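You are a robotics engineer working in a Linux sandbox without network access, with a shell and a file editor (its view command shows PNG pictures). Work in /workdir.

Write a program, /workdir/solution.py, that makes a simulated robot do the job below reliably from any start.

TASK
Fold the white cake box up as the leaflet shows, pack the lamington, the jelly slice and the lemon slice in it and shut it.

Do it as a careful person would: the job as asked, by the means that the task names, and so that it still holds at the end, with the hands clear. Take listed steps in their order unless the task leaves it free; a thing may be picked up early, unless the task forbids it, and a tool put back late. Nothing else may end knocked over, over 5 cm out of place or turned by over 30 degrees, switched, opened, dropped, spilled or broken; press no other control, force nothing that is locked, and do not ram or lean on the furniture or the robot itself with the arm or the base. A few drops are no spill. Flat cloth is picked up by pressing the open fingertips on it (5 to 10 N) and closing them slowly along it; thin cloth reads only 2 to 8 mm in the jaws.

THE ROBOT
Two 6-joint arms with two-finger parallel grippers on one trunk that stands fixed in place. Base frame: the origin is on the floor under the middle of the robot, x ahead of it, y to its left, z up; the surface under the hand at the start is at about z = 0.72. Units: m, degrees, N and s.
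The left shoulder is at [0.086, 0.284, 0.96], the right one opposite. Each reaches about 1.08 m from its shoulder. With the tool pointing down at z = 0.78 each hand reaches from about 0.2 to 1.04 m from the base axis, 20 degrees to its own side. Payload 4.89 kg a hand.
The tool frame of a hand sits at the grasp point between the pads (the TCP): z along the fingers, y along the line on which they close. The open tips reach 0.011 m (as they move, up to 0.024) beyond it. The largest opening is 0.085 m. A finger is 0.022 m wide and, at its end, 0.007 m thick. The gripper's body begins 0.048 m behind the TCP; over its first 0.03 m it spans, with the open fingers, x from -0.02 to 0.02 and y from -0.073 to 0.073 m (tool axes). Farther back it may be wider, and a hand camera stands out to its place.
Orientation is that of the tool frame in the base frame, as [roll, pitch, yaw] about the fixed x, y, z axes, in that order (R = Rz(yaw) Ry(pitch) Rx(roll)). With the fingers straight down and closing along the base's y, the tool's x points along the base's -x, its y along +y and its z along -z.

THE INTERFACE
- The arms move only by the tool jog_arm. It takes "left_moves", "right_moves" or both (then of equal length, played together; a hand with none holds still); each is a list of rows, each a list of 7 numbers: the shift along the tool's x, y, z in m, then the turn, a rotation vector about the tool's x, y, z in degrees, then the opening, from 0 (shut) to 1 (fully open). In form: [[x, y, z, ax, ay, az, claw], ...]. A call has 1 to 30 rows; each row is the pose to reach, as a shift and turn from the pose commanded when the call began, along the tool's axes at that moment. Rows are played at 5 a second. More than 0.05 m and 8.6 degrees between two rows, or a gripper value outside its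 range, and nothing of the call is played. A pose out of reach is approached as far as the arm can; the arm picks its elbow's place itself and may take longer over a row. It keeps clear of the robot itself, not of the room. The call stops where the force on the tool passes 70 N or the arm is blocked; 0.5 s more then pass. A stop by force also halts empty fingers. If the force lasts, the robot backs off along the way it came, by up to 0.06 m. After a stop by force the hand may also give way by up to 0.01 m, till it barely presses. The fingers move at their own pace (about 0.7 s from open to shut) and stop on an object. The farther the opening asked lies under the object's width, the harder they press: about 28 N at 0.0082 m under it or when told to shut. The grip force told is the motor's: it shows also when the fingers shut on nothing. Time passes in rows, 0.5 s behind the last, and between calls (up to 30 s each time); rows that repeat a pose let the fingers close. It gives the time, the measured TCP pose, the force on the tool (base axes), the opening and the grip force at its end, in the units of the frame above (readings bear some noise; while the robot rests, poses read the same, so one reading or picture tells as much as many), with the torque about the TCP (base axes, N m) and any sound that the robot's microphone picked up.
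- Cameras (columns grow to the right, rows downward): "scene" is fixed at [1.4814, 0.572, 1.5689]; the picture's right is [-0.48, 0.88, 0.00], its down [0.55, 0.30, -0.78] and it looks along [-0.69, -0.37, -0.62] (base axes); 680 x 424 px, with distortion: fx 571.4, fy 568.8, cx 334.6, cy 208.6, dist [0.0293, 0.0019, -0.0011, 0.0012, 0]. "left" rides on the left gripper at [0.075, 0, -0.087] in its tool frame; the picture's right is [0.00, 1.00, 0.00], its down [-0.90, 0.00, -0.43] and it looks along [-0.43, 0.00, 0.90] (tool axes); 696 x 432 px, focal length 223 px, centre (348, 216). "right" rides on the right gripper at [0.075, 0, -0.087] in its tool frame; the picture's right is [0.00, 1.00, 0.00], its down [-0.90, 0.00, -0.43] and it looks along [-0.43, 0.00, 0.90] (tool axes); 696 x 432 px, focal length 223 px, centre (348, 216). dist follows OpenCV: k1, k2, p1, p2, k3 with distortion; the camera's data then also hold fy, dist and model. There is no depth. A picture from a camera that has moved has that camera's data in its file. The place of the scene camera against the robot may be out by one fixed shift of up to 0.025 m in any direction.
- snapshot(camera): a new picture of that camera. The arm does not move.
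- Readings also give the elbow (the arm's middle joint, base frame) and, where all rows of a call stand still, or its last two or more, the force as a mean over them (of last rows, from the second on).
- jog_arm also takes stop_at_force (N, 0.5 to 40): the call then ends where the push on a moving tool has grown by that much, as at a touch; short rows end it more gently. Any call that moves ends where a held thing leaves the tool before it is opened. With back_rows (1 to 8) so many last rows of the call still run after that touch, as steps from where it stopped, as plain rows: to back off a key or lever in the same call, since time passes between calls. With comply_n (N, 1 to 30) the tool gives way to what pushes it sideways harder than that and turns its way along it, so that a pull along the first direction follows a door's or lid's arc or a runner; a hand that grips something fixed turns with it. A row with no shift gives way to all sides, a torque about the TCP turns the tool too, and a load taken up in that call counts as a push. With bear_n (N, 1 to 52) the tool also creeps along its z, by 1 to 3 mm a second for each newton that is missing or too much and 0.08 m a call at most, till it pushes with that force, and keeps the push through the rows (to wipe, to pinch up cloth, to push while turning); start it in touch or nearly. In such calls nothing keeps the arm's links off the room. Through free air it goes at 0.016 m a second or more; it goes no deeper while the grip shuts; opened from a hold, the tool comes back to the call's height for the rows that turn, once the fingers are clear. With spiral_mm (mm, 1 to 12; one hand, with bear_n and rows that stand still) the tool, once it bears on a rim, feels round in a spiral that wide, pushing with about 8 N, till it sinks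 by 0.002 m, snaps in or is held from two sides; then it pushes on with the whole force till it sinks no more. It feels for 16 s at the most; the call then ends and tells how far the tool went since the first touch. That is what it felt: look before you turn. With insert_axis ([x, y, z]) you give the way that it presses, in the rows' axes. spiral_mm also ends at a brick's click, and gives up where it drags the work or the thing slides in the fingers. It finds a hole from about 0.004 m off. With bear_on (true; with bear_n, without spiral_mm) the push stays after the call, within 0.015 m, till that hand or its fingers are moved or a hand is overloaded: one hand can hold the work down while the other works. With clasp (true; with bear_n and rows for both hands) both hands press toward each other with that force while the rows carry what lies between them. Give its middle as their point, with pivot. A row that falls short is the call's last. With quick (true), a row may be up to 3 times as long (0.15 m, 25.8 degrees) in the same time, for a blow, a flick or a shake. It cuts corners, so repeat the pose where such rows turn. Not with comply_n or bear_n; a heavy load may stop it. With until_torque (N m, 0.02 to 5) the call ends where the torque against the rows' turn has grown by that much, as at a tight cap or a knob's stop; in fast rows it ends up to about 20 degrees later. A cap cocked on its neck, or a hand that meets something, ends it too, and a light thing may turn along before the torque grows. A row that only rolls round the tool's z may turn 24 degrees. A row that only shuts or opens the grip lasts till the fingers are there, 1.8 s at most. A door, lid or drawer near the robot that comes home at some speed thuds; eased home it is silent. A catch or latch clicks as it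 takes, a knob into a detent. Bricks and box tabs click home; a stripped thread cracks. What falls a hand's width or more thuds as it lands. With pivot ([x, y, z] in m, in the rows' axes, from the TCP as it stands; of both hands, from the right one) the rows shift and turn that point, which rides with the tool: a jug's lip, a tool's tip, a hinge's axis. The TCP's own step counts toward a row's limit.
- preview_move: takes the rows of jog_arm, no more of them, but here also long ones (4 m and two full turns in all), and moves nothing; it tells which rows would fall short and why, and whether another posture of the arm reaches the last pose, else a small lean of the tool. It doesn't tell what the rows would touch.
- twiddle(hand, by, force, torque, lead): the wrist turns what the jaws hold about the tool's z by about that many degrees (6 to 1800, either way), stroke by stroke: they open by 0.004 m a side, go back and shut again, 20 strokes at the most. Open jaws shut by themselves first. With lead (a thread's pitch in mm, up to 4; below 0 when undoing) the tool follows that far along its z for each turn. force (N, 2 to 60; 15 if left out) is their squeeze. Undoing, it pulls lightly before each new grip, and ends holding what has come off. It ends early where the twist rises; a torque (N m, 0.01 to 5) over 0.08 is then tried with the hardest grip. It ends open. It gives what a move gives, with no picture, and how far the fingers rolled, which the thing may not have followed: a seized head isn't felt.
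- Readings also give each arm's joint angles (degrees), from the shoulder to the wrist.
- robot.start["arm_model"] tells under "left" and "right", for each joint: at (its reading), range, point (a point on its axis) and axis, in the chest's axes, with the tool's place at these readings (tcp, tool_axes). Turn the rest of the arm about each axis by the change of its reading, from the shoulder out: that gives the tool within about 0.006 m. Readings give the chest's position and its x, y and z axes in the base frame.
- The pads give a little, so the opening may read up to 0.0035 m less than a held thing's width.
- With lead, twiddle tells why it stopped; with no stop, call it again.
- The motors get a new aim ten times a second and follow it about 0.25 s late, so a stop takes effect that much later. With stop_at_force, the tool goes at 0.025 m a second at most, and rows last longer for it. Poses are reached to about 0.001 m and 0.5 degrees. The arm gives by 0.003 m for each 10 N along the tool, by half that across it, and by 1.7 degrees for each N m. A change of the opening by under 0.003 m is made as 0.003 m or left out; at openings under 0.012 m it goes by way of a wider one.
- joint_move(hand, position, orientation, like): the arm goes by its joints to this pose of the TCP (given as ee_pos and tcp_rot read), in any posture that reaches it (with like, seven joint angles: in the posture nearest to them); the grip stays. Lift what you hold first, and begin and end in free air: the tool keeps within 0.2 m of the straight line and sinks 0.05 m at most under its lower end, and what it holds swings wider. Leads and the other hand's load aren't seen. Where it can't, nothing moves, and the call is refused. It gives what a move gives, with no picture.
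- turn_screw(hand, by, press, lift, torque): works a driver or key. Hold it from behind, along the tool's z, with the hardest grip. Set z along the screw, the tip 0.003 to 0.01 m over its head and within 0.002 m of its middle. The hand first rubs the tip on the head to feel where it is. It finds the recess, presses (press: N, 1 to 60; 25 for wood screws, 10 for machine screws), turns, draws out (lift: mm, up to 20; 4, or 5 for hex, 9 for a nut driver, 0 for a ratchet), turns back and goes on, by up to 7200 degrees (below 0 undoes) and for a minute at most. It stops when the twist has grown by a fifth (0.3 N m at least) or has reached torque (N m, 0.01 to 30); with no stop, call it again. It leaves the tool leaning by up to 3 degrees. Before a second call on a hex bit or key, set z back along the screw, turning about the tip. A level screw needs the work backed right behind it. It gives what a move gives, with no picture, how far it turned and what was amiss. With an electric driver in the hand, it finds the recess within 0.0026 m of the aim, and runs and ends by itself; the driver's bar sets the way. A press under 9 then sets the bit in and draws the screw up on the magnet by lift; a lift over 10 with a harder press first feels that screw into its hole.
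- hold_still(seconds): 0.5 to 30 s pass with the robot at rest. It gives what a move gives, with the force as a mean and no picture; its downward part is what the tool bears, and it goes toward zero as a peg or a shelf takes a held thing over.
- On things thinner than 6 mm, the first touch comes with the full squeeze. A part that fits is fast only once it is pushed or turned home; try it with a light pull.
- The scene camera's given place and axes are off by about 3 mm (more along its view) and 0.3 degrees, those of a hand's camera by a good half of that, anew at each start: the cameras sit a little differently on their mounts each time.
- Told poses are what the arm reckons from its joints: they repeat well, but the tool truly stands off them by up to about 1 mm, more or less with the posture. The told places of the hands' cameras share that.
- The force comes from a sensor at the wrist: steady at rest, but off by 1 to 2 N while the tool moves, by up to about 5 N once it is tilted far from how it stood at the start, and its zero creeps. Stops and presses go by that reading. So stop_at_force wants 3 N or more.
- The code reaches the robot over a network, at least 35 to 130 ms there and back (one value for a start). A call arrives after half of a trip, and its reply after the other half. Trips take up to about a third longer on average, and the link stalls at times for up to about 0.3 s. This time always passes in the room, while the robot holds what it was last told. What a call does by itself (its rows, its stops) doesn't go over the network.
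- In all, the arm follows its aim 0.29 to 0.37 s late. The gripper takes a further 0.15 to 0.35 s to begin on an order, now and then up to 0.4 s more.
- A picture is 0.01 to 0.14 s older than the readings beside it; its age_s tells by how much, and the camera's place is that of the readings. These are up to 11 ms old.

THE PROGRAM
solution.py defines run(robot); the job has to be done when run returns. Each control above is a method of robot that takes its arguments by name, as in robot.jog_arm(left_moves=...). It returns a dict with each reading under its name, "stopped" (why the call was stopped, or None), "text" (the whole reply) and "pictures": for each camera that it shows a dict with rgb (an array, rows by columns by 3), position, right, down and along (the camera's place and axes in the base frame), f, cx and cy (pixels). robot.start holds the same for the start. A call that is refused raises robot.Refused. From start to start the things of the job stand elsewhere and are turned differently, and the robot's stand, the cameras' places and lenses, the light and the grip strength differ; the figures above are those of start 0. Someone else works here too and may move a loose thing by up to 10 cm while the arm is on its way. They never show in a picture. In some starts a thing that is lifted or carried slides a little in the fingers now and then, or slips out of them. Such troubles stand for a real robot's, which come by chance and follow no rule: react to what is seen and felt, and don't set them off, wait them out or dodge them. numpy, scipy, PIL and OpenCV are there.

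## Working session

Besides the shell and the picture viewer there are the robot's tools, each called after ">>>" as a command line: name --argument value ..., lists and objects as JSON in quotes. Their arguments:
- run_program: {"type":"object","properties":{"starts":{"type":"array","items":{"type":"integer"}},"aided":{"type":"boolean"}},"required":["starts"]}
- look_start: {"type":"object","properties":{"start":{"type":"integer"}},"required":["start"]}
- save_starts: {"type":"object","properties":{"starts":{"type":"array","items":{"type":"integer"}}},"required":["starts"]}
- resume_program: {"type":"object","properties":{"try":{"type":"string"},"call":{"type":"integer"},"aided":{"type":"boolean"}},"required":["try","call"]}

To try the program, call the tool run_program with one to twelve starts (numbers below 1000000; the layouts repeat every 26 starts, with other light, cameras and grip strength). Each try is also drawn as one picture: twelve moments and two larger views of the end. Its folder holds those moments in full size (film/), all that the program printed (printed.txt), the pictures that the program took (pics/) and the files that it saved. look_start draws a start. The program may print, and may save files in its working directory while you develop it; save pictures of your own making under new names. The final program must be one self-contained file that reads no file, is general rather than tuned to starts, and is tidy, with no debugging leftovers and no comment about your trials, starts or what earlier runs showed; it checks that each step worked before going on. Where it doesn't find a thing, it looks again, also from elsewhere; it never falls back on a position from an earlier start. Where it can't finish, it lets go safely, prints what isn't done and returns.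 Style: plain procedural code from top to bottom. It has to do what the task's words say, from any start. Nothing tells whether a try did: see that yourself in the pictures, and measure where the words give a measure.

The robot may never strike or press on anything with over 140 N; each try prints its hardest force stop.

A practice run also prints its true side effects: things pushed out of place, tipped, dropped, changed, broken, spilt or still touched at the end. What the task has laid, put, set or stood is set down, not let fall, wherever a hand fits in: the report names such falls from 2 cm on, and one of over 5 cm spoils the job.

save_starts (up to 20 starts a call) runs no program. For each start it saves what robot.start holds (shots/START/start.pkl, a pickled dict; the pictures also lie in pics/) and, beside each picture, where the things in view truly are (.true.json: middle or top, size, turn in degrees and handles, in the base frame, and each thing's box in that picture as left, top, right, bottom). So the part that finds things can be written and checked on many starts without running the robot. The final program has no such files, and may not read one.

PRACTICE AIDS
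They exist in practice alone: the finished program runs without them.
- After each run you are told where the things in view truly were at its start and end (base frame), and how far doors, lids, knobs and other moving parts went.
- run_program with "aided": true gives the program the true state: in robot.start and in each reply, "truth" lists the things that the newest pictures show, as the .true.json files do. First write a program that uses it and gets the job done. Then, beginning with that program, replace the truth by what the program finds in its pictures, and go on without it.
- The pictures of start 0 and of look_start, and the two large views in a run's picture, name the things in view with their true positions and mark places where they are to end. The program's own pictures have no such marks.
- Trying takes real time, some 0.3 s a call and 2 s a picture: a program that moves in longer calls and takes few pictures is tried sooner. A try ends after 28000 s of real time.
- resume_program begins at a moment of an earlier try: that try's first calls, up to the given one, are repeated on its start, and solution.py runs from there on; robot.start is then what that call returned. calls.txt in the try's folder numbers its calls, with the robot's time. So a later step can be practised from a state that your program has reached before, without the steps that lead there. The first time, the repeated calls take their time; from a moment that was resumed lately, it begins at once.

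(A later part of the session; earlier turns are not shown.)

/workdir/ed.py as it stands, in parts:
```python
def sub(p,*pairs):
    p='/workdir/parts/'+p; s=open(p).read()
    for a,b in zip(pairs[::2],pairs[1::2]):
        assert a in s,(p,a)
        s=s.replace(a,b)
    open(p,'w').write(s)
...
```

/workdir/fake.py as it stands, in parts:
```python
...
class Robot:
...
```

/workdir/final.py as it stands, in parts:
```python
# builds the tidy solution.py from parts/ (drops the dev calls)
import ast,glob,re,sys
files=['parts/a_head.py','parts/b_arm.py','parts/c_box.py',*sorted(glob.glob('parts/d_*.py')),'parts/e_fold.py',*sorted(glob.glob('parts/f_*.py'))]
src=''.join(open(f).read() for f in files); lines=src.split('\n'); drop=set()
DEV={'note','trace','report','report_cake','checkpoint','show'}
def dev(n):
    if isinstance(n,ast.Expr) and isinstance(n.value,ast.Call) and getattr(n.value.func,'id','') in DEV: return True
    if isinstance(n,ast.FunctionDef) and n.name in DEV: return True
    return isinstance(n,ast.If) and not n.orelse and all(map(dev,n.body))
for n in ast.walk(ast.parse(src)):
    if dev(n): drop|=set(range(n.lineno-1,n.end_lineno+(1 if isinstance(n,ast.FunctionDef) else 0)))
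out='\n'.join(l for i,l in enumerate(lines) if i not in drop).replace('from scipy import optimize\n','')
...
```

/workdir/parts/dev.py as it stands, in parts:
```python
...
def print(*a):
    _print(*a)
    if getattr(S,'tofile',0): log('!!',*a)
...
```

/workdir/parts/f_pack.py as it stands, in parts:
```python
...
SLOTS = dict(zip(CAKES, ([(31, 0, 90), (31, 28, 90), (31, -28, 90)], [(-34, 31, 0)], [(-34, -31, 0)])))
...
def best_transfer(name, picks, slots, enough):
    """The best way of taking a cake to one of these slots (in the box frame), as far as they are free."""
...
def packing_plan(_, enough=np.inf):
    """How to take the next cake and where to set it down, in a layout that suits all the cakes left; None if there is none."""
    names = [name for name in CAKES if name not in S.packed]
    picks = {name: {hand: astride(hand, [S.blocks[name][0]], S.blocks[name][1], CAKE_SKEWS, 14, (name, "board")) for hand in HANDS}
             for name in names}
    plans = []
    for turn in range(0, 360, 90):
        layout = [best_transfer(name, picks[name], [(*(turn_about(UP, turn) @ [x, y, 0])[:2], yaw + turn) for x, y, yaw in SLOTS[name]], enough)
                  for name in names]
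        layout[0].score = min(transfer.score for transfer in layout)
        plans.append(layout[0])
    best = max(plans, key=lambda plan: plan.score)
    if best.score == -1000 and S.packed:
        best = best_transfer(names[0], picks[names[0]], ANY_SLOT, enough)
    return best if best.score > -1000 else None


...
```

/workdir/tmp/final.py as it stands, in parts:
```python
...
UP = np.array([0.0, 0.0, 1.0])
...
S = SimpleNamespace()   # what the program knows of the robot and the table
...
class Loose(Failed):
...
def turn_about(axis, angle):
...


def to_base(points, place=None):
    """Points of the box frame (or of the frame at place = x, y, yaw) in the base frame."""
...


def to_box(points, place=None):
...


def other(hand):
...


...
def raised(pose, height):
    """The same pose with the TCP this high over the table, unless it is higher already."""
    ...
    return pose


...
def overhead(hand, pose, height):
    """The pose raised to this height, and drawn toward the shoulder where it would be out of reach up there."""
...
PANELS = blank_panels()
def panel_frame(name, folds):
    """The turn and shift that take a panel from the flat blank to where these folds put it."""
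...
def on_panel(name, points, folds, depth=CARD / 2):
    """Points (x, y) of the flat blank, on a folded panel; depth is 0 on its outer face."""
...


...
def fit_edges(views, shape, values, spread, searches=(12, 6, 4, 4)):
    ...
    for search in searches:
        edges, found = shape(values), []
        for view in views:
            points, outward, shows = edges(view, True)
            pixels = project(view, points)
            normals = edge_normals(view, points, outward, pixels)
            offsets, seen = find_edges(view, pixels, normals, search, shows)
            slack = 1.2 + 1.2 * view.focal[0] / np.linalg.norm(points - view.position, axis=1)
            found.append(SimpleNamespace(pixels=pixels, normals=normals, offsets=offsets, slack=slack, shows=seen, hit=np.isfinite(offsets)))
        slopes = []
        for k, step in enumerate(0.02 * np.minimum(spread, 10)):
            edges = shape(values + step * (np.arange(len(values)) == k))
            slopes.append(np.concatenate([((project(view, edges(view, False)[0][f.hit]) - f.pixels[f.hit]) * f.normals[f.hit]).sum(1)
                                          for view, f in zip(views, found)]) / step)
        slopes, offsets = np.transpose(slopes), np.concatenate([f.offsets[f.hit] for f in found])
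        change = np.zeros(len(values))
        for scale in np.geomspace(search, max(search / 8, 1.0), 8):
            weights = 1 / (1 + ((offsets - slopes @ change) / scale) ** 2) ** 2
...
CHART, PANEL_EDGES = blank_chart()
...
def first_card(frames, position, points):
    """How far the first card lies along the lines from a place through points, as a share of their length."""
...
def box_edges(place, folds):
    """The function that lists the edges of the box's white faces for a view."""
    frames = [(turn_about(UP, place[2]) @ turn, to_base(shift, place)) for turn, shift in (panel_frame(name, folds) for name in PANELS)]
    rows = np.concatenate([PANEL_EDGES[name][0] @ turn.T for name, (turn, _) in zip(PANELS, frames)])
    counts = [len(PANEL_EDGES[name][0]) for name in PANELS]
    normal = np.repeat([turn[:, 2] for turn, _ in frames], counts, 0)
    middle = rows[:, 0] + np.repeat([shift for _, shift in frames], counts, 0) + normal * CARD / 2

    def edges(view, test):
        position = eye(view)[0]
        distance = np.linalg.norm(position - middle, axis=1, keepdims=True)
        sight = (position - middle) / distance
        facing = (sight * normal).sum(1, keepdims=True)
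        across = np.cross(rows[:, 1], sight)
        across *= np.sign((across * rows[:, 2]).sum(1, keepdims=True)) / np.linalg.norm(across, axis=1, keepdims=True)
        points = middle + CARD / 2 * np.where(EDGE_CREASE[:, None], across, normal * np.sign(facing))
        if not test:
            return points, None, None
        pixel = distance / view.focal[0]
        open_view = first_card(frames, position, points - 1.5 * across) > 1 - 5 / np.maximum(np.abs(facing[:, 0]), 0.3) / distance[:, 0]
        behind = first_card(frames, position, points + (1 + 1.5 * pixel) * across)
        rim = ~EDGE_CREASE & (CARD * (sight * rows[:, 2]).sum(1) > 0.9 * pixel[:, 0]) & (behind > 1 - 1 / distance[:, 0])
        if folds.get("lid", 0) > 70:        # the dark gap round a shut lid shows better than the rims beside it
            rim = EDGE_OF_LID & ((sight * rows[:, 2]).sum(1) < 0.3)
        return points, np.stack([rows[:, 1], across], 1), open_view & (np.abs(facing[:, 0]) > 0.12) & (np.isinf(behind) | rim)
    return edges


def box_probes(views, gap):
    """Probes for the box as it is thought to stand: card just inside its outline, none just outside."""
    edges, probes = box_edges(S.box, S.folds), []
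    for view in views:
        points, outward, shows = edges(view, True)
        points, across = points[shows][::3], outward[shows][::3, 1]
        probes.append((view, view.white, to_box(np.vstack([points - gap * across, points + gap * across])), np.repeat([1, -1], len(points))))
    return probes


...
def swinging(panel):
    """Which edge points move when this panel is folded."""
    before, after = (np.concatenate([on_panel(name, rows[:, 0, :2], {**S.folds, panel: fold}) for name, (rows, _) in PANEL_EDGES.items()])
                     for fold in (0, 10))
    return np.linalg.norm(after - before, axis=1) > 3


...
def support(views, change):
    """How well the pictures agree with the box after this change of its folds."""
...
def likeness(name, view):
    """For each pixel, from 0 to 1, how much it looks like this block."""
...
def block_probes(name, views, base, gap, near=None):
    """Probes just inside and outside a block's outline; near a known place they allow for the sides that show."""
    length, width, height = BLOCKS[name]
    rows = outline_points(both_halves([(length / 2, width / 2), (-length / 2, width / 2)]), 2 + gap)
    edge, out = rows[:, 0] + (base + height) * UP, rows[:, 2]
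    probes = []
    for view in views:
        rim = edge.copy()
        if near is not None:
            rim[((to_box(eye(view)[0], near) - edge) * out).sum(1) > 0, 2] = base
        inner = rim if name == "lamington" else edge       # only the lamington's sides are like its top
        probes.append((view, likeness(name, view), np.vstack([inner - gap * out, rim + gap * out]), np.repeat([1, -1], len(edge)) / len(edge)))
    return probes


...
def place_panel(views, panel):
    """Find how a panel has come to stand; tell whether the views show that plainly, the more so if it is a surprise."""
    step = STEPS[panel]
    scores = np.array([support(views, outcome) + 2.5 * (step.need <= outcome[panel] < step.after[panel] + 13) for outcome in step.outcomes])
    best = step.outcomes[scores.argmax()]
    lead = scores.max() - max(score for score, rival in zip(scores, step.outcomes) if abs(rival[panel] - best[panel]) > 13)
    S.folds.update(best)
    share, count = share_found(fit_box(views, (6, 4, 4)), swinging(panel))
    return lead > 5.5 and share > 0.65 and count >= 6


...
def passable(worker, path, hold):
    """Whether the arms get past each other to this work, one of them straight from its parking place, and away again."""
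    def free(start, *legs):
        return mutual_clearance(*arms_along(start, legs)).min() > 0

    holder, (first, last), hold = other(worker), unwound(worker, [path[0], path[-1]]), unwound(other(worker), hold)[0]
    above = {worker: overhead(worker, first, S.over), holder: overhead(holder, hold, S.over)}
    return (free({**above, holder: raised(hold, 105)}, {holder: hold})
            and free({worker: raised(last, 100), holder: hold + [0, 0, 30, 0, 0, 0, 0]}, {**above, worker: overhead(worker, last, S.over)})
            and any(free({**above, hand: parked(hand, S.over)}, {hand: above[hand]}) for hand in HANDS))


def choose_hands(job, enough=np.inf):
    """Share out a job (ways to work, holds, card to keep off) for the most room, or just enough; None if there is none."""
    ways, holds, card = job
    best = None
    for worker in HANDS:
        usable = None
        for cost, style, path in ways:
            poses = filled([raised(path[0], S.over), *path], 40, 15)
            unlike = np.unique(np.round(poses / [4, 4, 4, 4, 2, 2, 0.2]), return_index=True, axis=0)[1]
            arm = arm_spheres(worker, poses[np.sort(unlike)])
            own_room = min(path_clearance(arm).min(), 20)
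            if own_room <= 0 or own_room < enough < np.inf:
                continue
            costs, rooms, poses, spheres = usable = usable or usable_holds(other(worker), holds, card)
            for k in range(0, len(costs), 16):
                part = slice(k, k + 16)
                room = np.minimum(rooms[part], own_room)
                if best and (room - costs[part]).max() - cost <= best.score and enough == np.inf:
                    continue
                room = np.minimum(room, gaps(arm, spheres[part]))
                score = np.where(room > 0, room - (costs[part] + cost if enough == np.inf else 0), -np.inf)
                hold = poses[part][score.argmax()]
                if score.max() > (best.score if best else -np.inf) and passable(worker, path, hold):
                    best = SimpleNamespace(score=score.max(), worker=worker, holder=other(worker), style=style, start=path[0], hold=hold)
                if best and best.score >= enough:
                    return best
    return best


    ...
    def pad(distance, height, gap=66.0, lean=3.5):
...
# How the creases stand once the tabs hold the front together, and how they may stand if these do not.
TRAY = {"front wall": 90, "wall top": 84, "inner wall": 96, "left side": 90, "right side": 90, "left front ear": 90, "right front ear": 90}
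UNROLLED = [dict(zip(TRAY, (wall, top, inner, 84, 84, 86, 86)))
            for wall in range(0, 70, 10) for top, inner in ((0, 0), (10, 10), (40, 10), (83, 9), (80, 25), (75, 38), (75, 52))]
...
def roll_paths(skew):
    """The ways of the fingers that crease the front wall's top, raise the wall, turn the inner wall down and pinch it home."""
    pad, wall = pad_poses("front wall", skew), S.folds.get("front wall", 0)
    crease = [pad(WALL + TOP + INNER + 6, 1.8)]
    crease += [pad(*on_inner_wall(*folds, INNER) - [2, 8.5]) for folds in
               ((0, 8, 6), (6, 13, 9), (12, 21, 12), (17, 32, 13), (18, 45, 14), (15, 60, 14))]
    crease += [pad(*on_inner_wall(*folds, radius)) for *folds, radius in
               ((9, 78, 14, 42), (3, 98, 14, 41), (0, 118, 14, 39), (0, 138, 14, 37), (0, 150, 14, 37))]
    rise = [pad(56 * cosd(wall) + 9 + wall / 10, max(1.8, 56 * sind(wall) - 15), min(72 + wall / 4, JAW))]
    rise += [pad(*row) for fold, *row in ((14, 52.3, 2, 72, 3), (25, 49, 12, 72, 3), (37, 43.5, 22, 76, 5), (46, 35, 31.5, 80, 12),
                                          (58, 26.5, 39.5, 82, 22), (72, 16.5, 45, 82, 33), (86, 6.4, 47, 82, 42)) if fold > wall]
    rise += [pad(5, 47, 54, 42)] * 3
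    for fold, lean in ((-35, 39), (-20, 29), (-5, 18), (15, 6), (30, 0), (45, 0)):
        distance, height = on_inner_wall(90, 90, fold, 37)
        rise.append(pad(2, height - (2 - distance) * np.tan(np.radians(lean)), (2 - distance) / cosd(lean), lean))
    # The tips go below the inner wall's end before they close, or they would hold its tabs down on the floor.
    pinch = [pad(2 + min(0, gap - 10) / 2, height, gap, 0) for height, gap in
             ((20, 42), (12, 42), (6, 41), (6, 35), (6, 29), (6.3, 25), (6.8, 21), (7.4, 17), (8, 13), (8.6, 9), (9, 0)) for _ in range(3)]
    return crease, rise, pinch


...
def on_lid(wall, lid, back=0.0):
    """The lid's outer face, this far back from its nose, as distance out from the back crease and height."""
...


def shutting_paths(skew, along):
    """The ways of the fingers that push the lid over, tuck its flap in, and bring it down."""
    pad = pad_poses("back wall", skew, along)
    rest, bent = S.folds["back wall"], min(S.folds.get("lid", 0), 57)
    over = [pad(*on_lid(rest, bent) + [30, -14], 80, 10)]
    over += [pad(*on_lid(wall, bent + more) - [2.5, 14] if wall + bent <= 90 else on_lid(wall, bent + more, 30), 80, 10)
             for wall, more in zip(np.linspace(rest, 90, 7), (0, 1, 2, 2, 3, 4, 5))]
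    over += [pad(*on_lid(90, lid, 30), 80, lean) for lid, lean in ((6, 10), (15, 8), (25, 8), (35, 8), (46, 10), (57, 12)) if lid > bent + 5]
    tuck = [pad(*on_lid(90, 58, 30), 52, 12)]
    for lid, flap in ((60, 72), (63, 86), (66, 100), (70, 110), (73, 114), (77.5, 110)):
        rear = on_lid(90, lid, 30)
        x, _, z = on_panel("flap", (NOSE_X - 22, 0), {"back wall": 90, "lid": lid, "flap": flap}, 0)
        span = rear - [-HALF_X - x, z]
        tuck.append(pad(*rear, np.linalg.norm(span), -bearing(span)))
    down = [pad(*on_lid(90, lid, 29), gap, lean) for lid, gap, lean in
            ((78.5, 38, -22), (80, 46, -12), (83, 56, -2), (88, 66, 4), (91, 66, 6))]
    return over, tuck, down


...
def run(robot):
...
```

```bash
cd /workdir && python3 - <<'EOF'
from ed import *
sub('d_eyes.py','''            found.append(SimpleNamespace(pixels=pixels, normals=normals, offsets=offsets, slack=slack, shows=seen, hit=np.isfinite(offsets)))''',
'''            found.append(SimpleNamespace(pixels=pixels, normals=normals, offsets=offsets, slack=slack,
                                         shows=seen, hit=np.isfinite(offsets)))''')
sub('d_eyes.py','''    frames = [(turn_about(UP, place[2]) @ turn, to_base(shift, place)) for turn, shift in (panel_frame(name, folds) for name in PANELS)]''',
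'''    frames = [panel_frame(name, folds) for name in PANELS]
    frames = [(turn_about(UP, place[2]) @ turn, to_base(shift, place)) for turn, shift in frames]''')
sub('d_eyes.py','''        open_view = first_card(frames, position, points - 1.5 * across) > 1 - 5 / np.maximum(np.abs(facing[:, 0]), 0.3) / distance[:, 0]''',
'''        own_depth = 5 / np.maximum(np.abs(facing[:, 0]), 0.3) / distance[:, 0]
        open_view = first_card(frames, position, points - 1.5 * across) > 1 - own_depth''')
sub('d_eyes.py','''        probes.append((view, view.white, to_box(np.vstack([points - gap * across, points + gap * across])), np.repeat([1, -1], len(points))))''',
'''        pairs = to_box(np.vstack([points - gap * across, points + gap * across]))
        probes.append((view, view.white, pairs, np.repeat([1, -1], len(points))))''')
sub('d_eyes.py','''    before, after = (np.concatenate([on_panel(name, rows[:, 0, :2], {**S.folds, panel: fold}) for name, (rows, _) in PANEL_EDGES.items()])
                     for fold in (0, 10))''','''    before, after = (np.concatenate([on_panel(name, rows[:, 0, :2], {**S.folds, panel: fold})
                                     for name, (rows, _) in PANEL_EDGES.items()]) for fold in (0, 10))''')
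sub('d_things.py','''        probes.append((view, likeness(name, view), np.vstack([inner - gap * out, rim + gap * out]), np.repeat([1, -1], len(edge)) / len(edge)))''',
'''        pairs = np.vstack([inner - gap * out, rim + gap * out])
        probes.append((view, likeness(name, view), pairs, np.repeat([1, -1], len(edge)) / len(edge)))''')
sub('d_view.py','''    scores = np.array([support(views, outcome) + 2.5 * (step.need <= outcome[panel] < step.after[panel] + 13) for outcome in step.outcomes])''',
'''    scores = np.array([support(views, outcome) + 2.5 * (step.need <= outcome[panel] < step.after[panel] + 13)
                       for outcome in step.outcomes])''')
sub('e_fold.py','''    return (free({**above, holder: raised(hold, 105)}, {holder: hold})
            and free({worker: raised(last, 100), holder: hold + [0, 0, 30, 0, 0, 0, 0]}, {**above, worker: overhead(worker, last, S.over)})
''','''    away = {**above, worker: overhead(worker, last, S.over)}
    return (free({**above, holder: raised(hold, 105)}, {holder: hold})
            and free({worker: raised(last, 100), holder: hold + [0, 0, 30, 0, 0, 0, 0]}, away)
''')
sub('e_fold.py','''                    best = SimpleNamespace(score=score.max(), worker=worker, holder=other(worker), style=style, start=path[0], hold=hold)''',
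'''                    best = SimpleNamespace(score=score.max(), worker=worker, holder=other(worker),
                                           style=style, start=path[0], hold=hold)''')
sub('e_fold.py','''TRAY = {"front wall": 90, "wall top": 84, "inner wall": 96, "left side": 90, "right side": 90, "left front ear": 90, "right front ear": 90}''',
'''TRAY = {"front wall": 90, "wall top": 84, "inner wall": 96,
        "left side": 90, "right side": 90, "left front ear": 90, "right front ear": 90}''')
sub('e_fold.py','''    pinch = [pad(2 + min(0, gap - 10) / 2, height, gap, 0) for height, gap in
             ((20, 42), (12, 42), (6, 41), (6, 35), (6, 29), (6.3, 25), (6.8, 21), (7.4, 17), (8, 13), (8.6, 9), (9, 0)) for _ in range(3)]''',
'''    closing = ((20, 42), (12, 42), (6, 41), (6, 35), (6, 29), (6.3, 25), (6.8, 21), (7.4, 17), (8, 13), (8.6, 9), (9, 0))
    pinch = [pad(2 + min(0, gap - 10) / 2, height, gap, 0) for height, gap in closing for _ in range(3)]''')
sub('f_lid.py','''    over += [pad(*on_lid(90, lid, 30), 80, lean) for lid, lean in ((6, 10), (15, 8), (25, 8), (35, 8), (46, 10), (57, 12)) if lid > bent + 5]''',
'''    over += [pad(*on_lid(90, lid, 30), 80, lean)
             for lid, lean in ((6, 10), (15, 8), (25, 8), (35, 8), (46, 10), (57, 12)) if lid > bent + 5]''')
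sub('f_pack.py','''        layout = [best_transfer(name, picks[name], [(*(turn_about(UP, turn) @ [x, y, 0])[:2], yaw + turn) for x, y, yaw in SLOTS[name]], enough)
                  for name in names]''','''        slots = {name: [(*(turn_about(UP, turn) @ [x, y, 0])[:2], yaw + turn) for x, y, yaw in SLOTS[name]] for name in names}
        layout = [best_transfer(name, picks[name], slots[name], enough) for name in names]''')
EOF
python3 final.py tmp/final.py; python3 tmp/lint.py tmp/final.py | grep -v shadows; sh res.sh; cat > tmp/failp.py <<'EOF'
import sys; sys.path.insert(0,'/workdir')
import fake,lab,importlib.util,numpy as np
spec=importlib.util.spec_from_file_location('fin','/workdir/tmp/final.py'); m=importlib.util.module_from_spec(spec); spec.loader.exec_module(m)
# blind robot: grey pictures only
r=fake.Robot(0)
def snapshot(camera):
    p=dict(r.start['pictures'][camera]); p['rgb']=np.random.default_rng(0).integers(60,70,p['rgb'].shape).astype('u1'); return {'pictures':{camera:p}}
r.snapshot=snapshot
m.run(r); print(r.calls)
EOF
OMP_NUM_THREADS=1 timeout 400 python3 tmp/failp.py; OMP_NUM_THREADS=1 timeout 200 python3 fake.py 0 9 | cut -c1-200
```

```text
2003 lines
unused top {'run', '_'}
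unused in roll_job {'name'}
unused in shutting_job {'name'}
S only stored set() only loaded set()
unused fields set()
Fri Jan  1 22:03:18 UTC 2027
Stopped: the blank, the leaflet and the cakes were not all found. Not done: left side, right side, left front ear, right front ear, left back ear, right back ear, front wall, left wing, right wing, flap, back wall, cakes, lid.
21
== 0 calls 213 pics 61 sim 624 cpu 19 {'leaf': (9, 587, '', ''), 'mut': (12, 603, '', ''), 'spare': (30, 479, '', '')}

== 9 calls 218 pics 63 sim 634 cpu 27 {'leaf': (28, 0, '', ''), 'spare': (21, 128, '', ''), 'mut': (9, 80, '', '')}
   139 better place right front ear [ 807. -166.   65.] 10 of 10 56 (array([ 610., -160.,  110.]), 'left')
```

```bash
cd /workdir && python3 final.py && cp solution.py tmp/final_v1.py
grep -n -i -E "truth|pickle|open\(|note\(|trace\(|start [0-9]|run [0-9]" solution.py
```

```text
2003 lines
```

>>> run_program --starts '[17,104,105,106,108,111,113,115,116,117,126,128]'

```text
start 17: the simulator could not run this start; take another

start 104: the program ran to its end; ended at 874 s after 365 calls; force stops 0; side effects: none; picture: runs/049_start104/film.png
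truly, at the start (base frame, m): white cake box middle [0.63, 0.129, 0.721], turned 111.0 degrees; lamington middle [0.946, 0.124, 0.743], turned 146.0 degrees; white cake box inside top [0.628, 0.129, 0.723], turned 111.0 degrees; jelly slice middle [0.9, 0.065, 0.742], turned 139.0 degrees; lemon slice middle [0.854, 0.006, 0.742], turned 144.0 degrees; cake box leaflet middle [0.645, -0.236, 0.853], turned -174.0 degrees; white cake box right side middle [0.592, 0.231, 0.721], turned to -0.0 degrees (shut 90.0, open 0.0); white cake box left back ear middle [0.563, -0.011, 0.721], turned to 0.0 degrees (shut 90.0, open 0.0); white cake box left lid wing middle [0.454, -0.041, 0.721], turned to 0.0 degrees (shut 90.0, open 0.0); white cake box right front ear middle [0.697, 0.27, 0.721], turned to -0.0 degrees (shut 90.0, open 0.0); white cake box right back ear middle [0.487, 0.191, 0.721], turned to 0.0 degrees (shut 90.0, open 0.0); white cake box left side middle [0.668, 0.028, 0.721], turned to -0.0 degrees (shut 90.0, open 0.0); white cake box back wall middle [0.524, 0.089, 0.721], turned to -0.0 degrees (shut 90.0, open 0.0); white cake box lid middle [0.423, 0.051, 0.721], turned to 0.0 degrees (shut 90.0, open 0.0); white cake box front wall middle [0.736, 0.169, 0.721], turned to -0.0 degrees (shut 90.0, open 0.0); white cake box wall top middle [0.764, 0.18, 0.721], turned to -0.0 degrees (shut 90.0, open 0.0)
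truly, at the end (base frame, m): white cake box middle [0.638, 0.132, 0.721], turned 111.0 degrees; lamington middle [0.653, 0.169, 0.736], turned -69.0 degrees; white cake box inside top [0.637, 0.131, 0.723], turned 111.0 degrees; jelly slice middle [0.59, 0.147, 0.735], turned 21.0 degrees; lemon slice middle [0.615, 0.09, 0.735], turned -159.0 degrees; cake box leaflet middle [0.645, -0.236, 0.853], turned -174.0 degrees; white cake box right lid wing middle [0.608, 0.202, 0.753], turned to 92.6 degrees (shut 90.0, open 0.0); white cake box right side middle [0.609, 0.208, 0.748], turned to 89.4 degrees (shut 90.0, open 0.0); white cake box right back ear middle [0.542, 0.151, 0.748], turned to 89.5 degrees (shut 90.0, open 0.0); white cake box lid middle [0.632, 0.13, 0.773], turned to 92.7 degrees (shut 90.0, open 0.0); white cake box right front ear middle [0.697, 0.211, 0.748], turned to 89.6 degrees (shut 90.0, open 0.0); white cake box wall top middle [0.716, 0.162, 0.775], turned to 88.2 degrees (shut 90.0, open 0.0); white cake box back wall middle [0.557, 0.1, 0.748], turned to 88.2 degrees (shut 90.0, open 0.0); white cake box lid flap middle [0.709, 0.159, 0.75], turned to 87.1 degrees (shut 90.0, open 0.0); white cake box inner wall middle [0.713, 0.161, 0.749], turned to 91.1 degrees (shut 90.0, open 0.0); white cake box front wall middle [0.719, 0.163, 0.748], turned to 89.5 degrees (shut 90.0, open 0.0)
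truly, parts that move: white cake box right side turns from 90 (shut) to 0 (open) degrees: -0 at the start, -0 to 145.6 on the way, 89.4 at the end; white cake box left back ear turns from 90 (shut) to 0 (open) degrees: 0 at the start, -24.1 to 160.2 on the way, 89.5 at the end; white cake box left lid wing turns from 90 (shut) to 0 (open) degrees: 0 at the start, 0 to 158.4 on the way, 91.8 at the end; white cake box right front ear turns from 90 (shut) to 0 (open) degrees: -0 at the start, -26 to 150.8 on the way, 89.6 at the end; white cake box right back ear turns from 90 (shut) to 0 (open) degrees: 0 at the start, -26 to 157.1 on the way, 89.5 at the end; white cake box left side turns from 90 (shut) to 0 (open) degrees: -0 at the start, -0 to 145 on the way, 89.4 at the end; white cake box back wall turns from 90 (shut) to 0 (open) degrees: -0 at the start, -0.1 to 88.2 on the way, 88.2 at the end; white cake box lid turns from 90 (shut) to 0 (open) degrees: 0 at the start, -0.5 to 92.7 on the way, 92.7 at the end
The box is folded, packed and shut.

start 105: the program ran to its end; ended at 891 s after 385 calls; force stops 0; side effects: none; picture: runs/049_start105/film.png
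truly, at the start (base frame, m): white cake box middle [0.637, 0.049, 0.721], turned 58.0 degrees; lamington middle [1.039, 0.031, 0.743], turned 155.0 degrees; white cake box inside top [0.635, 0.05, 0.723], turned 58.0 degrees; jelly slice middle [1.002, -0.035, 0.742], turned 148.0 degrees; lemon slice middle [0.966, -0.1, 0.742], turned 153.0 degrees; cake box leaflet middle [0.653, -0.267, 0.853], turned -173.0 degrees; white cake box right back ear middle [0.598, 0.2, 0.721], turned to 0.0 degrees (shut 90.0, open 0.0); white cake box back wall middle [0.541, 0.109, 0.721], turned to -0.0 degrees (shut 90.0, open 0.0); white cake box right lid wing middle [0.498, 0.251, 0.721], turned to 0.0 degrees (shut 90.0, open 0.0); white cake box lid middle [0.449, 0.166, 0.721], turned to 0.0 degrees (shut 90.0, open 0.0); white cake box left lid wing middle [0.394, 0.085, 0.721], turned to 0.0 degrees (shut 90.0, open 0.0); white cake box right side middle [0.694, 0.141, 0.721], turned to -0.0 degrees (shut 90.0, open 0.0); white cake box left back ear middle [0.484, 0.017, 0.721], turned to 0.0 degrees (shut 90.0, open 0.0); white cake box lid flap middle [0.361, 0.221, 0.721], turned to 0.0 degrees (shut 90.0, open 0.0); white cake box left front ear middle [0.675, -0.102, 0.721], turned to -0.0 degrees (shut 90.0, open 0.0); white cake box left side middle [0.58, -0.043, 0.721], turned to -0.0 degrees (shut 90.0, open 0.0)
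truly, at the end (base frame, m): white cake box middle [0.553, -0.003, 0.721], turned -1.0 degrees; white cake box inside top [0.553, -0.001, 0.723], turned -1.0 degrees; cake box leaflet middle [0.653, -0.267, 0.853], turned -173.0 degrees; white cake box wall top middle [0.552, -0.086, 0.774], turned to 92.1 degrees (shut 90.0, open 0.0); white cake box front wall middle [0.552, -0.089, 0.748], turned to 89.5 degrees (shut 90.0, open 0.0); white cake box back wall middle [0.554, 0.085, 0.748], turned to 87.7 degrees (shut 90.0, open 0.0); white cake box left back ear middle [0.501, 0.081, 0.748], turned to 89.5 degrees (shut 90.0, open 0.0); white cake box inner wall middle [0.552, -0.083, 0.748], turned to 87.6 degrees (shut 90.0, open 0.0); white cake box lid flap middle [0.552, -0.078, 0.749], turned to 85.9 degrees (shut 90.0, open 0.0); white cake box lid middle [0.553, 0.004, 0.773], turned to 93.4 degrees (shut 90.0, open 0.0); white cake box left lid wing middle [0.477, 0.002, 0.752], turned to 92.7 degrees (shut 90.0, open 0.0); white cake box left side middle [0.471, -0.002, 0.748], turned to 89.5 degrees (shut 90.0, open 0.0)
truly, parts that move: white cake box right back ear turns from 90 (shut) to 0 (open) degrees: 0 at the start, -24 to 157.7 on the way, 89.5 at the end; white cake box back wall turns from 90 (shut) to 0 (open) degrees: -0 at the start, -0.1 to 88.6 on the way, 87.7 at the end; white cake box right lid wing turns from 90 (shut) to 0 (open) degrees: 0 at the start, 0 to 160.1 on the way, 92.9 at the end; white cake box lid turns from 90 (shut) to 0 (open) degrees: 0 at the start, -0.8 to 93.4 on the way, 93.4 at the end; white cake box left lid wing turns from 90 (shut) to 0 (open) degrees: 0 at the start, 0 to 159.9 on the way, 92.7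 at the end; white cake box right side turns from 90 (shut) to 0 (open) degrees: -0 at the start, -0 to 145 on the way, 89.9 at the end; white cake box left back ear turns from 90 (shut) to 0 (open) degrees: 0 at the start, -27.9 to 159.1 on the way, 89.5 at the end; white cake box lid flap turns from 90 (shut) to 0 (open) degrees: 0 at the start, 0 to 117.4 on the way, 85.9 at the end
The box is folded, packed and shut.

start 106: the program ran to its end; ended at 943 s after 386 calls; force stops 0; side effects: none; picture: runs/049_start106/film.png
truly, at the start (base frame, m): white cake box middle [0.62, 0.078, 0.721], turned 103.0 degrees; lamington middle [0.948, 0.261, 0.743], turned 172.0 degrees; white cake box inside top [0.619, 0.078, 0.723], turned 103.0 degrees; jelly slice middle [0.933, 0.187, 0.742], turned 165.0 degrees; lemon slice middle [0.917, 0.114, 0.742], turned 170.0 degrees; cake box leaflet middle [0.623, -0.217, 0.853], turned -170.0 degrees; white cake box left back ear middle [0.536, -0.053, 0.721], turned to 0.0 degrees (shut 90.0, open 0.0); white cake box left side middle [0.645, -0.027, 0.721], turned to -0.0 degrees (shut 90.0, open 0.0); white cake box left lid wing middle [0.424, -0.069, 0.721], turned to 0.0 degrees (shut 90.0, open 0.0); white cake box back wall middle [0.51, 0.052, 0.721], turned to -0.0 degrees (shut 90.0, open 0.0); white cake box lid middle [0.405, 0.027, 0.721], turned to 0.0 degrees (shut 90.0, open 0.0); white cake box left front ear middle [0.755, -0.001, 0.721], turned to -0.0 degrees (shut 90.0, open 0.0); white cake box right side middle [0.595, 0.183, 0.721], turned to -0.0 degrees (shut 90.0, open 0.0); white cake box right front ear middle [0.705, 0.209, 0.721], turned to -0.0 degrees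 (shut 90.0, open 0.0); white cake box right back ear middle [0.486, 0.157, 0.721], turned to 0.0 degrees (shut 90.0, open 0.0); white cake box lid flap middle [0.304, 0.003, 0.721], turned to 0.0 degrees (shut 90.0, open 0.0)
truly, at the end (base frame, m): white cake box middle [0.551, 0.037, 0.721], turned -1.0 degrees; white cake box inside top [0.551, 0.039, 0.723], turned -1.0 degrees; cake box leaflet middle [0.623, -0.217, 0.853], turned -170.0 degrees; white cake box back wall middle [0.552, 0.125, 0.748], turned to 87.7 degrees (shut 90.0, open 0.0); white cake box wall top middle [0.549, -0.046, 0.774], turned to 94.4 degrees (shut 90.0, open 0.0); white cake box lid middle [0.551, 0.044, 0.773], turned to 93.6 degrees (shut 90.0, open 0.0); white cake box front wall middle [0.549, -0.049, 0.748], turned to 89.5 degrees (shut 90.0, open 0.0); white cake box left lid wing middle [0.474, 0.043, 0.752], turned to 91.4 degrees (shut 90.0, open 0.0); white cake box inner wall middle [0.549, -0.043, 0.748], turned to 86.1 degrees (shut 90.0, open 0.0); white cake box lid flap middle [0.549, -0.038, 0.749], turned to 84.8 degrees (shut 90.0, open 0.0); white cake box left side middle [0.469, 0.039, 0.748], turned to 89.7 degrees (shut 90.0, open 0.0); white cake box right lid wing middle [0.627, 0.04, 0.752], turned to 91.7 degrees (shut 90.0, open 0.0); white cake box right side middle [0.632, 0.036, 0.748], turned to 89.7 degrees (shut 90.0, open 0.0); dusting cloth middle [0.822, -0.512, 0.773], its own corners [[0.719, -0.405, 0.774], [0.713, -0.609, 0.773], [0.919, -0.616, 0.773], [0.925, -0.411, 0.774]], 100% lying open
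truly, parts that move: white cake box left back ear turns from 90 (shut) to 0 (open) degrees: 0 at the start, -26.4 to 158.5 on the way, 89.5 at the end; white cake box left side turns from 90 (shut) to 0 (open) degrees: -0 at the start, -0 to 145.8 on the way, 89.7 at the end; white cake box left lid wing turns from 90 (shut) to 0 (open) degrees: 0 at the start, 0 to 157.8 on the way, 91.4 at the end; white cake box back wall turns from 90 (shut) to 0 (open) degrees: -0 at the start, -0.6 to 88.4 on the way, 87.7 at the end; white cake box lid turns from 90 (shut) to 0 (open) degrees: 0 at the start, -0.8 to 93.6 on the way, 93.6 at the end; white cake box left front ear turns from 90 (shut) to 0 (open) degrees: -0 at the start, -26.4 to 152.1 on the way, 89.6 at the end; white cake box right side turns from 90 (shut) to 0 (open) degrees: -0 at the start, -0 to 146.3 on the way, 89.7 at the end; white cake box right front ear turns from 90 (shut) to 0 (open) degrees: -0 at the start, -27.9 to 151.8 on the way, 89.6 at the end
The box is folded, packed and shut.

start 108: the program ran to its end; ended at 914 s after 391 calls; force stops 0; side effects: none; picture: runs/049_start108/film.png
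truly, at the start (base frame, m): white cake box middle [0.721, 0.145, 0.721], turned 16.0 degrees; lamington middle [0.987, 0.142, 0.743], turned 28.0 degrees; white cake box inside top [0.721, 0.146, 0.723], turned 16.0 degrees; jelly slice middle [0.957, 0.211, 0.742], turned 21.0 degrees; lemon slice middle [0.927, 0.279, 0.742], turned 26.0 degrees; cake box leaflet middle [0.659, -0.255, 0.853], turned -180.0 degrees; white cake box left lid wing middle [0.566, 0.334, 0.721], turned to 0.0 degrees (shut 90.0, open 0.0); white cake box lid flap middle [0.632, 0.457, 0.721], turned to -0.0 degrees (shut 90.0, open 0.0); white cake box lid middle [0.66, 0.357, 0.721], turned to 0.0 degrees (shut 90.0, open 0.0); white cake box inner wall middle [0.769, -0.021, 0.721], turned to -0.0 degrees (shut 90.0, open 0.0); white cake box left back ear middle [0.586, 0.223, 0.721], turned to 0.0 degrees (shut 90.0, open 0.0); white cake box left front ear middle [0.648, 0.007, 0.721], turned to -0.0 degrees (shut 90.0, open 0.0); white cake box wall top middle [0.761, 0.007, 0.721], turned to -0.0 degrees (shut 90.0, open 0.0); white cake box front wall middle [0.752, 0.036, 0.721], turned to -0.0 degrees (shut 90.0, open 0.0); white cake box back wall middle [0.69, 0.254, 0.721], turned to -0.0 degrees (shut 90.0, open 0.0); white cake box right lid wing middle [0.753, 0.388, 0.721], turned to 0.0 degrees (shut 90.0, open 0.0)
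truly, at the end (base frame, m): white cake box middle [0.615, 0.002, 0.721], turned 74.0 degrees; jelly slice middle [0.637, -0.036, 0.735], turned 164.0 degrees; lemon slice middle [0.655, 0.024, 0.735], turned 164.0 degrees; cake box leaflet middle [0.659, -0.255, 0.853], turned -180.0 degrees; white cake box left side middle [0.592, -0.076, 0.748], turned to 89.8 degrees (shut 90.0, open 0.0); white cake box left lid wing middle [0.59, -0.07, 0.75], turned to 92.5 degrees (shut 90.0, open 0.0); white cake box right lid wing middle [0.631, 0.077, 0.75], turned to 92.0 degrees (shut 90.0, open 0.0); white cake box right side middle [0.637, 0.081, 0.748], turned to 89.6 degrees (shut 90.0, open 0.0); white cake box back wall middle [0.531, 0.026, 0.748], turned to 87.8 degrees (shut 90.0, open 0.0); white cake box left back ear middle [0.52, -0.025, 0.748], turned to 89.5 degrees (shut 90.0, open 0.0); white cake box lid middle [0.608, 0.004, 0.771], turned to 94.5 degrees (shut 90.0, open 0.0); dusting cloth middle [0.822, -0.512, 0.773], its own corners [[0.719, -0.405, 0.774], [0.713, -0.609, 0.773], [0.919, -0.616, 0.773], [0.925, -0.411, 0.774]], 100% lying open
truly, parts that move: white cake box left lid wing turns from 90 (shut) to 0 (open) degrees: 0 at the start, 0 to 160.4 on the way, 92.5 at the end; white cake box lid flap turns from 90 (shut) to 0 (open) degrees: -0 at the start, -0 to 116.5 on the way, 85.3 at the end; white cake box lid turns from 90 (shut) to 0 (open) degrees: 0 at the start, -0.4 to 94.5 on the way, 94.5 at the end; white cake box inner wall turns from 90 (shut) to 0 (open) degrees: -0 at the start, -0 to 93.6 on the way, 87.1 at the end; white cake box left back ear turns from 90 (shut) to 0 (open) degrees: 0 at the start, -24.2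 to 158.4 on the way, 89.5 at the end; white cake box left front ear turns from 90 (shut) to 0 (open) degrees: -0 at the start, -24.2 to 152.3 on the way, 89.6 at the end; white cake box wall top turns from 90 (shut) to 0 (open) degrees: -0 at the start, -0 to 143.7 on the way, 92.1 at the end; white cake box front wall turns from 90 (shut) to 0 (open) degrees: -0 at the start, -0 to 90.5 on the way, 89.5 at the end
The box is folded, packed and shut.

start 111: the program ran to its end; ended at 994 s after 406 calls; force stops 0; side effects: none; picture: runs/049_start111/film.png
truly, at the start (base frame, m): white cake box middle [0.747, 0.223, 0.721], turned 63.0 degrees; lamington middle [0.968, 0.081, 0.743], turned -37.0 degrees; white cake box inside top [0.746, 0.224, 0.723], turned 63.0 degrees; jelly slice middle [1.017, 0.138, 0.742], turned -44.0 degrees; lemon slice middle [1.066, 0.195, 0.742], turned -39.0 degrees; cake box leaflet middle [0.726, -0.176, 0.853], turned -176.0 degrees; white cake box right lid wing middle [0.591, 0.413, 0.721], turned to 0.0 degrees (shut 90.0, open 0.0); white cake box lid flap middle [0.458, 0.371, 0.721], turned to 0.0 degrees (shut 90.0, open 0.0); white cake box lid middle [0.55, 0.324, 0.721], turned to 0.0 degrees (shut 90.0, open 0.0); white cake box right back ear middle [0.696, 0.371, 0.721], turned to 0.0 degrees (shut 90.0, open 0.0); white cake box back wall middle [0.646, 0.275, 0.721], turned to -0.0 degrees (shut 90.0, open 0.0); white cake box left lid wing middle [0.503, 0.239, 0.721], turned to 0.0 degrees (shut 90.0, open 0.0); white cake box left back ear middle [0.598, 0.178, 0.721], turned to 0.0 degrees (shut 90.0, open 0.0); white cake box left side middle [0.698, 0.127, 0.721], turned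 to -0.0 degrees (shut 90.0, open 0.0); white cake box left front ear middle [0.798, 0.076, 0.721], turned to -0.0 degrees (shut 90.0, open 0.0); white cake box right side middle [0.796, 0.32, 0.721], turned to -0.0 degrees (shut 90.0, open 0.0)
truly, at the end (base frame, m): white cake box middle [0.52, 0.041, 0.721], turned -73.0 degrees; lamington middle [0.532, 0.013, 0.736], turned 17.0 degrees; white cake box inside top [0.521, 0.041, 0.723], turned -73.0 degrees; jelly slice middle [0.542, 0.086, 0.735], turned 107.0 degrees; lemon slice middle [0.485, 0.067, 0.735], turned -73.0 degrees; cake box leaflet middle [0.726, -0.176, 0.853], turned -176.0 degrees; white cake box left lid wing middle [0.501, 0.115, 0.752], turned to 92.1 degrees (shut 90.0, open 0.0); white cake box left side middle [0.496, 0.119, 0.748], turned to 89.7 degrees (shut 90.0, open 0.0); white cake box left back ear middle [0.584, 0.115, 0.748], turned to 89.5 degrees (shut 90.0, open 0.0); white cake box lid middle [0.527, 0.043, 0.773], turned to 93.3 degrees (shut 90.0, open 0.0); white cake box back wall middle [0.604, 0.066, 0.748], turned to 87.7 degrees (shut 90.0, open 0.0); white cake box left front ear middle [0.425, 0.066, 0.748], turned to 89.6 degrees (shut 90.0, open 0.0); white cake box right side middle [0.544, -0.037, 0.748], turned to 89.8 degrees (shut 90.0, open 0.0); white cake box right lid wing middle [0.546, -0.031, 0.752], turned to 91.9 degrees (shut 90.0, open 0.0); white cake box wall top middle [0.44, 0.016, 0.774], turned to 94.2 degrees (shut 90.0, open 0.0); white cake box lid flap middle [0.448, 0.018, 0.75], turned to 85.2 degrees (shut 90.0, open 0.0)
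truly, parts that move: white cake box right lid wing turns from 90 (shut) to 0 (open) degrees: 0 at the start, 0 to 158.4 on the way, 91.9 at the end; white cake box lid flap turns from 90 (shut) to 0 (open) degrees: 0 at the start, 0 to 118.4 on the way, 85.2 at the end; white cake box lid turns from 90 (shut) to 0 (open) degrees: 0 at the start, -0.7 to 93.4 on the way, 93.3 at the end; white cake box right back ear turns from 90 (shut) to 0 (open) degrees: 0 at the start, -25.1 to 157.8 on the way, 89.5 at the end; white cake box back wall turns from 90 (shut) to 0 (open) degrees: -0 at the start, -0.1 to 87.8 on the way, 87.7 at the end; white cake box left lid wing turns from 90 (shut) to 0 (open) degrees: 0 at the start, 0 to 158.8 on the way, 92.1 at the end; white cake box left back ear turns from 90 (shut) to 0 (open) degrees: 0 at the start, -26.7 to 159.7 on the way, 89.5 at the end; white cake box left side turns from 90 (shut) to 0 (open) degrees: -0 at the start, -0 to 145.9 on the way, 89.7 at the end
The box is folded, packed and shut.

start 113: the program ran to its end; ended at 914 s after 387 calls; force stops 0; side effects: none; picture: runs/049_start113/film.png
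truly, at the start (base frame, m): white cake box middle [0.807, -0.166, 0.721], turned 155.0 degrees; lamington middle [0.904, 0.185, 0.743], turned 114.0 degrees; white cake box inside top [0.807, -0.168, 0.723], turned 155.0 degrees; jelly slice middle [0.833, 0.16, 0.742], turned 107.0 degrees; lemon slice middle [0.762, 0.135, 0.742], turned 112.0 degrees; white cake box right back ear middle [0.663, -0.224, 0.721], turned to 0.0 degrees (shut 90.0, open 0.0); white cake box right lid wing middle [0.625, -0.33, 0.721], turned to 0.0 degrees (shut 90.0, open 0.0); white cake box right side middle [0.709, -0.121, 0.721], turned to -0.0 degrees (shut 90.0, open 0.0); small serving board middle [0.833, 0.16, 0.725], turned 110.0 degrees; white cake box back wall middle [0.76, -0.269, 0.721], turned to -0.0 degrees (shut 90.0, open 0.0); white cake box right front ear middle [0.756, -0.019, 0.721], turned to -0.0 degrees (shut 90.0, open 0.0); white cake box lid middle [0.716, -0.367, 0.721], turned to 0.0 degrees (shut 90.0, open 0.0); white cake box lid flap middle [0.673, -0.461, 0.721], turned to 0.0 degrees (shut 90.0, open 0.0); white cake box inner wall middle [0.879, -0.009, 0.721], turned to -0.0 degrees (shut 90.0, open 0.0); white cake box wall top middle [0.867, -0.036, 0.721], turned to -0.0 degrees (shut 90.0, open 0.0); white cake box front wall middle [0.854, -0.063, 0.721], turned to -0.0 degrees (shut 90.0, open 0.0)
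truly, at the end (base frame, m): white cake box middle [0.613, -0.162, 0.721], turned -156.0 degrees; lamington middle [0.626, -0.192, 0.736], turned -157.0 degrees; white cake box inside top [0.614, -0.163, 0.723], turned -156.0 degrees; jelly slice middle [0.63, -0.12, 0.735], turned 114.0 degrees; lemon slice middle [0.574, -0.146, 0.735], turned 114.0 degrees; white cake box right back ear middle [0.599, -0.259, 0.748], turned to 89.5 degrees (shut 90.0, open 0.0); white cake box right lid wing middle [0.545, -0.196, 0.752], turned to 91.6 degrees (shut 90.0, open 0.0); white cake box right side middle [0.539, -0.195, 0.748], turned to 89.5 degrees (shut 90.0, open 0.0); white cake box lid middle [0.616, -0.168, 0.773], turned to 93.6 degrees (shut 90.0, open 0.0); white cake box back wall middle [0.649, -0.242, 0.748], turned to 87.7 degrees (shut 90.0, open 0.0); white cake box wall top middle [0.58, -0.085, 0.775], turned to 87.5 degrees (shut 90.0, open 0.0); white cake box inner wall middle [0.581, -0.088, 0.749], turned to 92.8 degrees (shut 90.0, open 0.0); white cake box front wall middle [0.578, -0.082, 0.748], turned to 89.5 degrees (shut 90.0, open 0.0); white cake box left side middle [0.688, -0.129, 0.748], turned to 89.5 degrees (shut 90.0, open 0.0)
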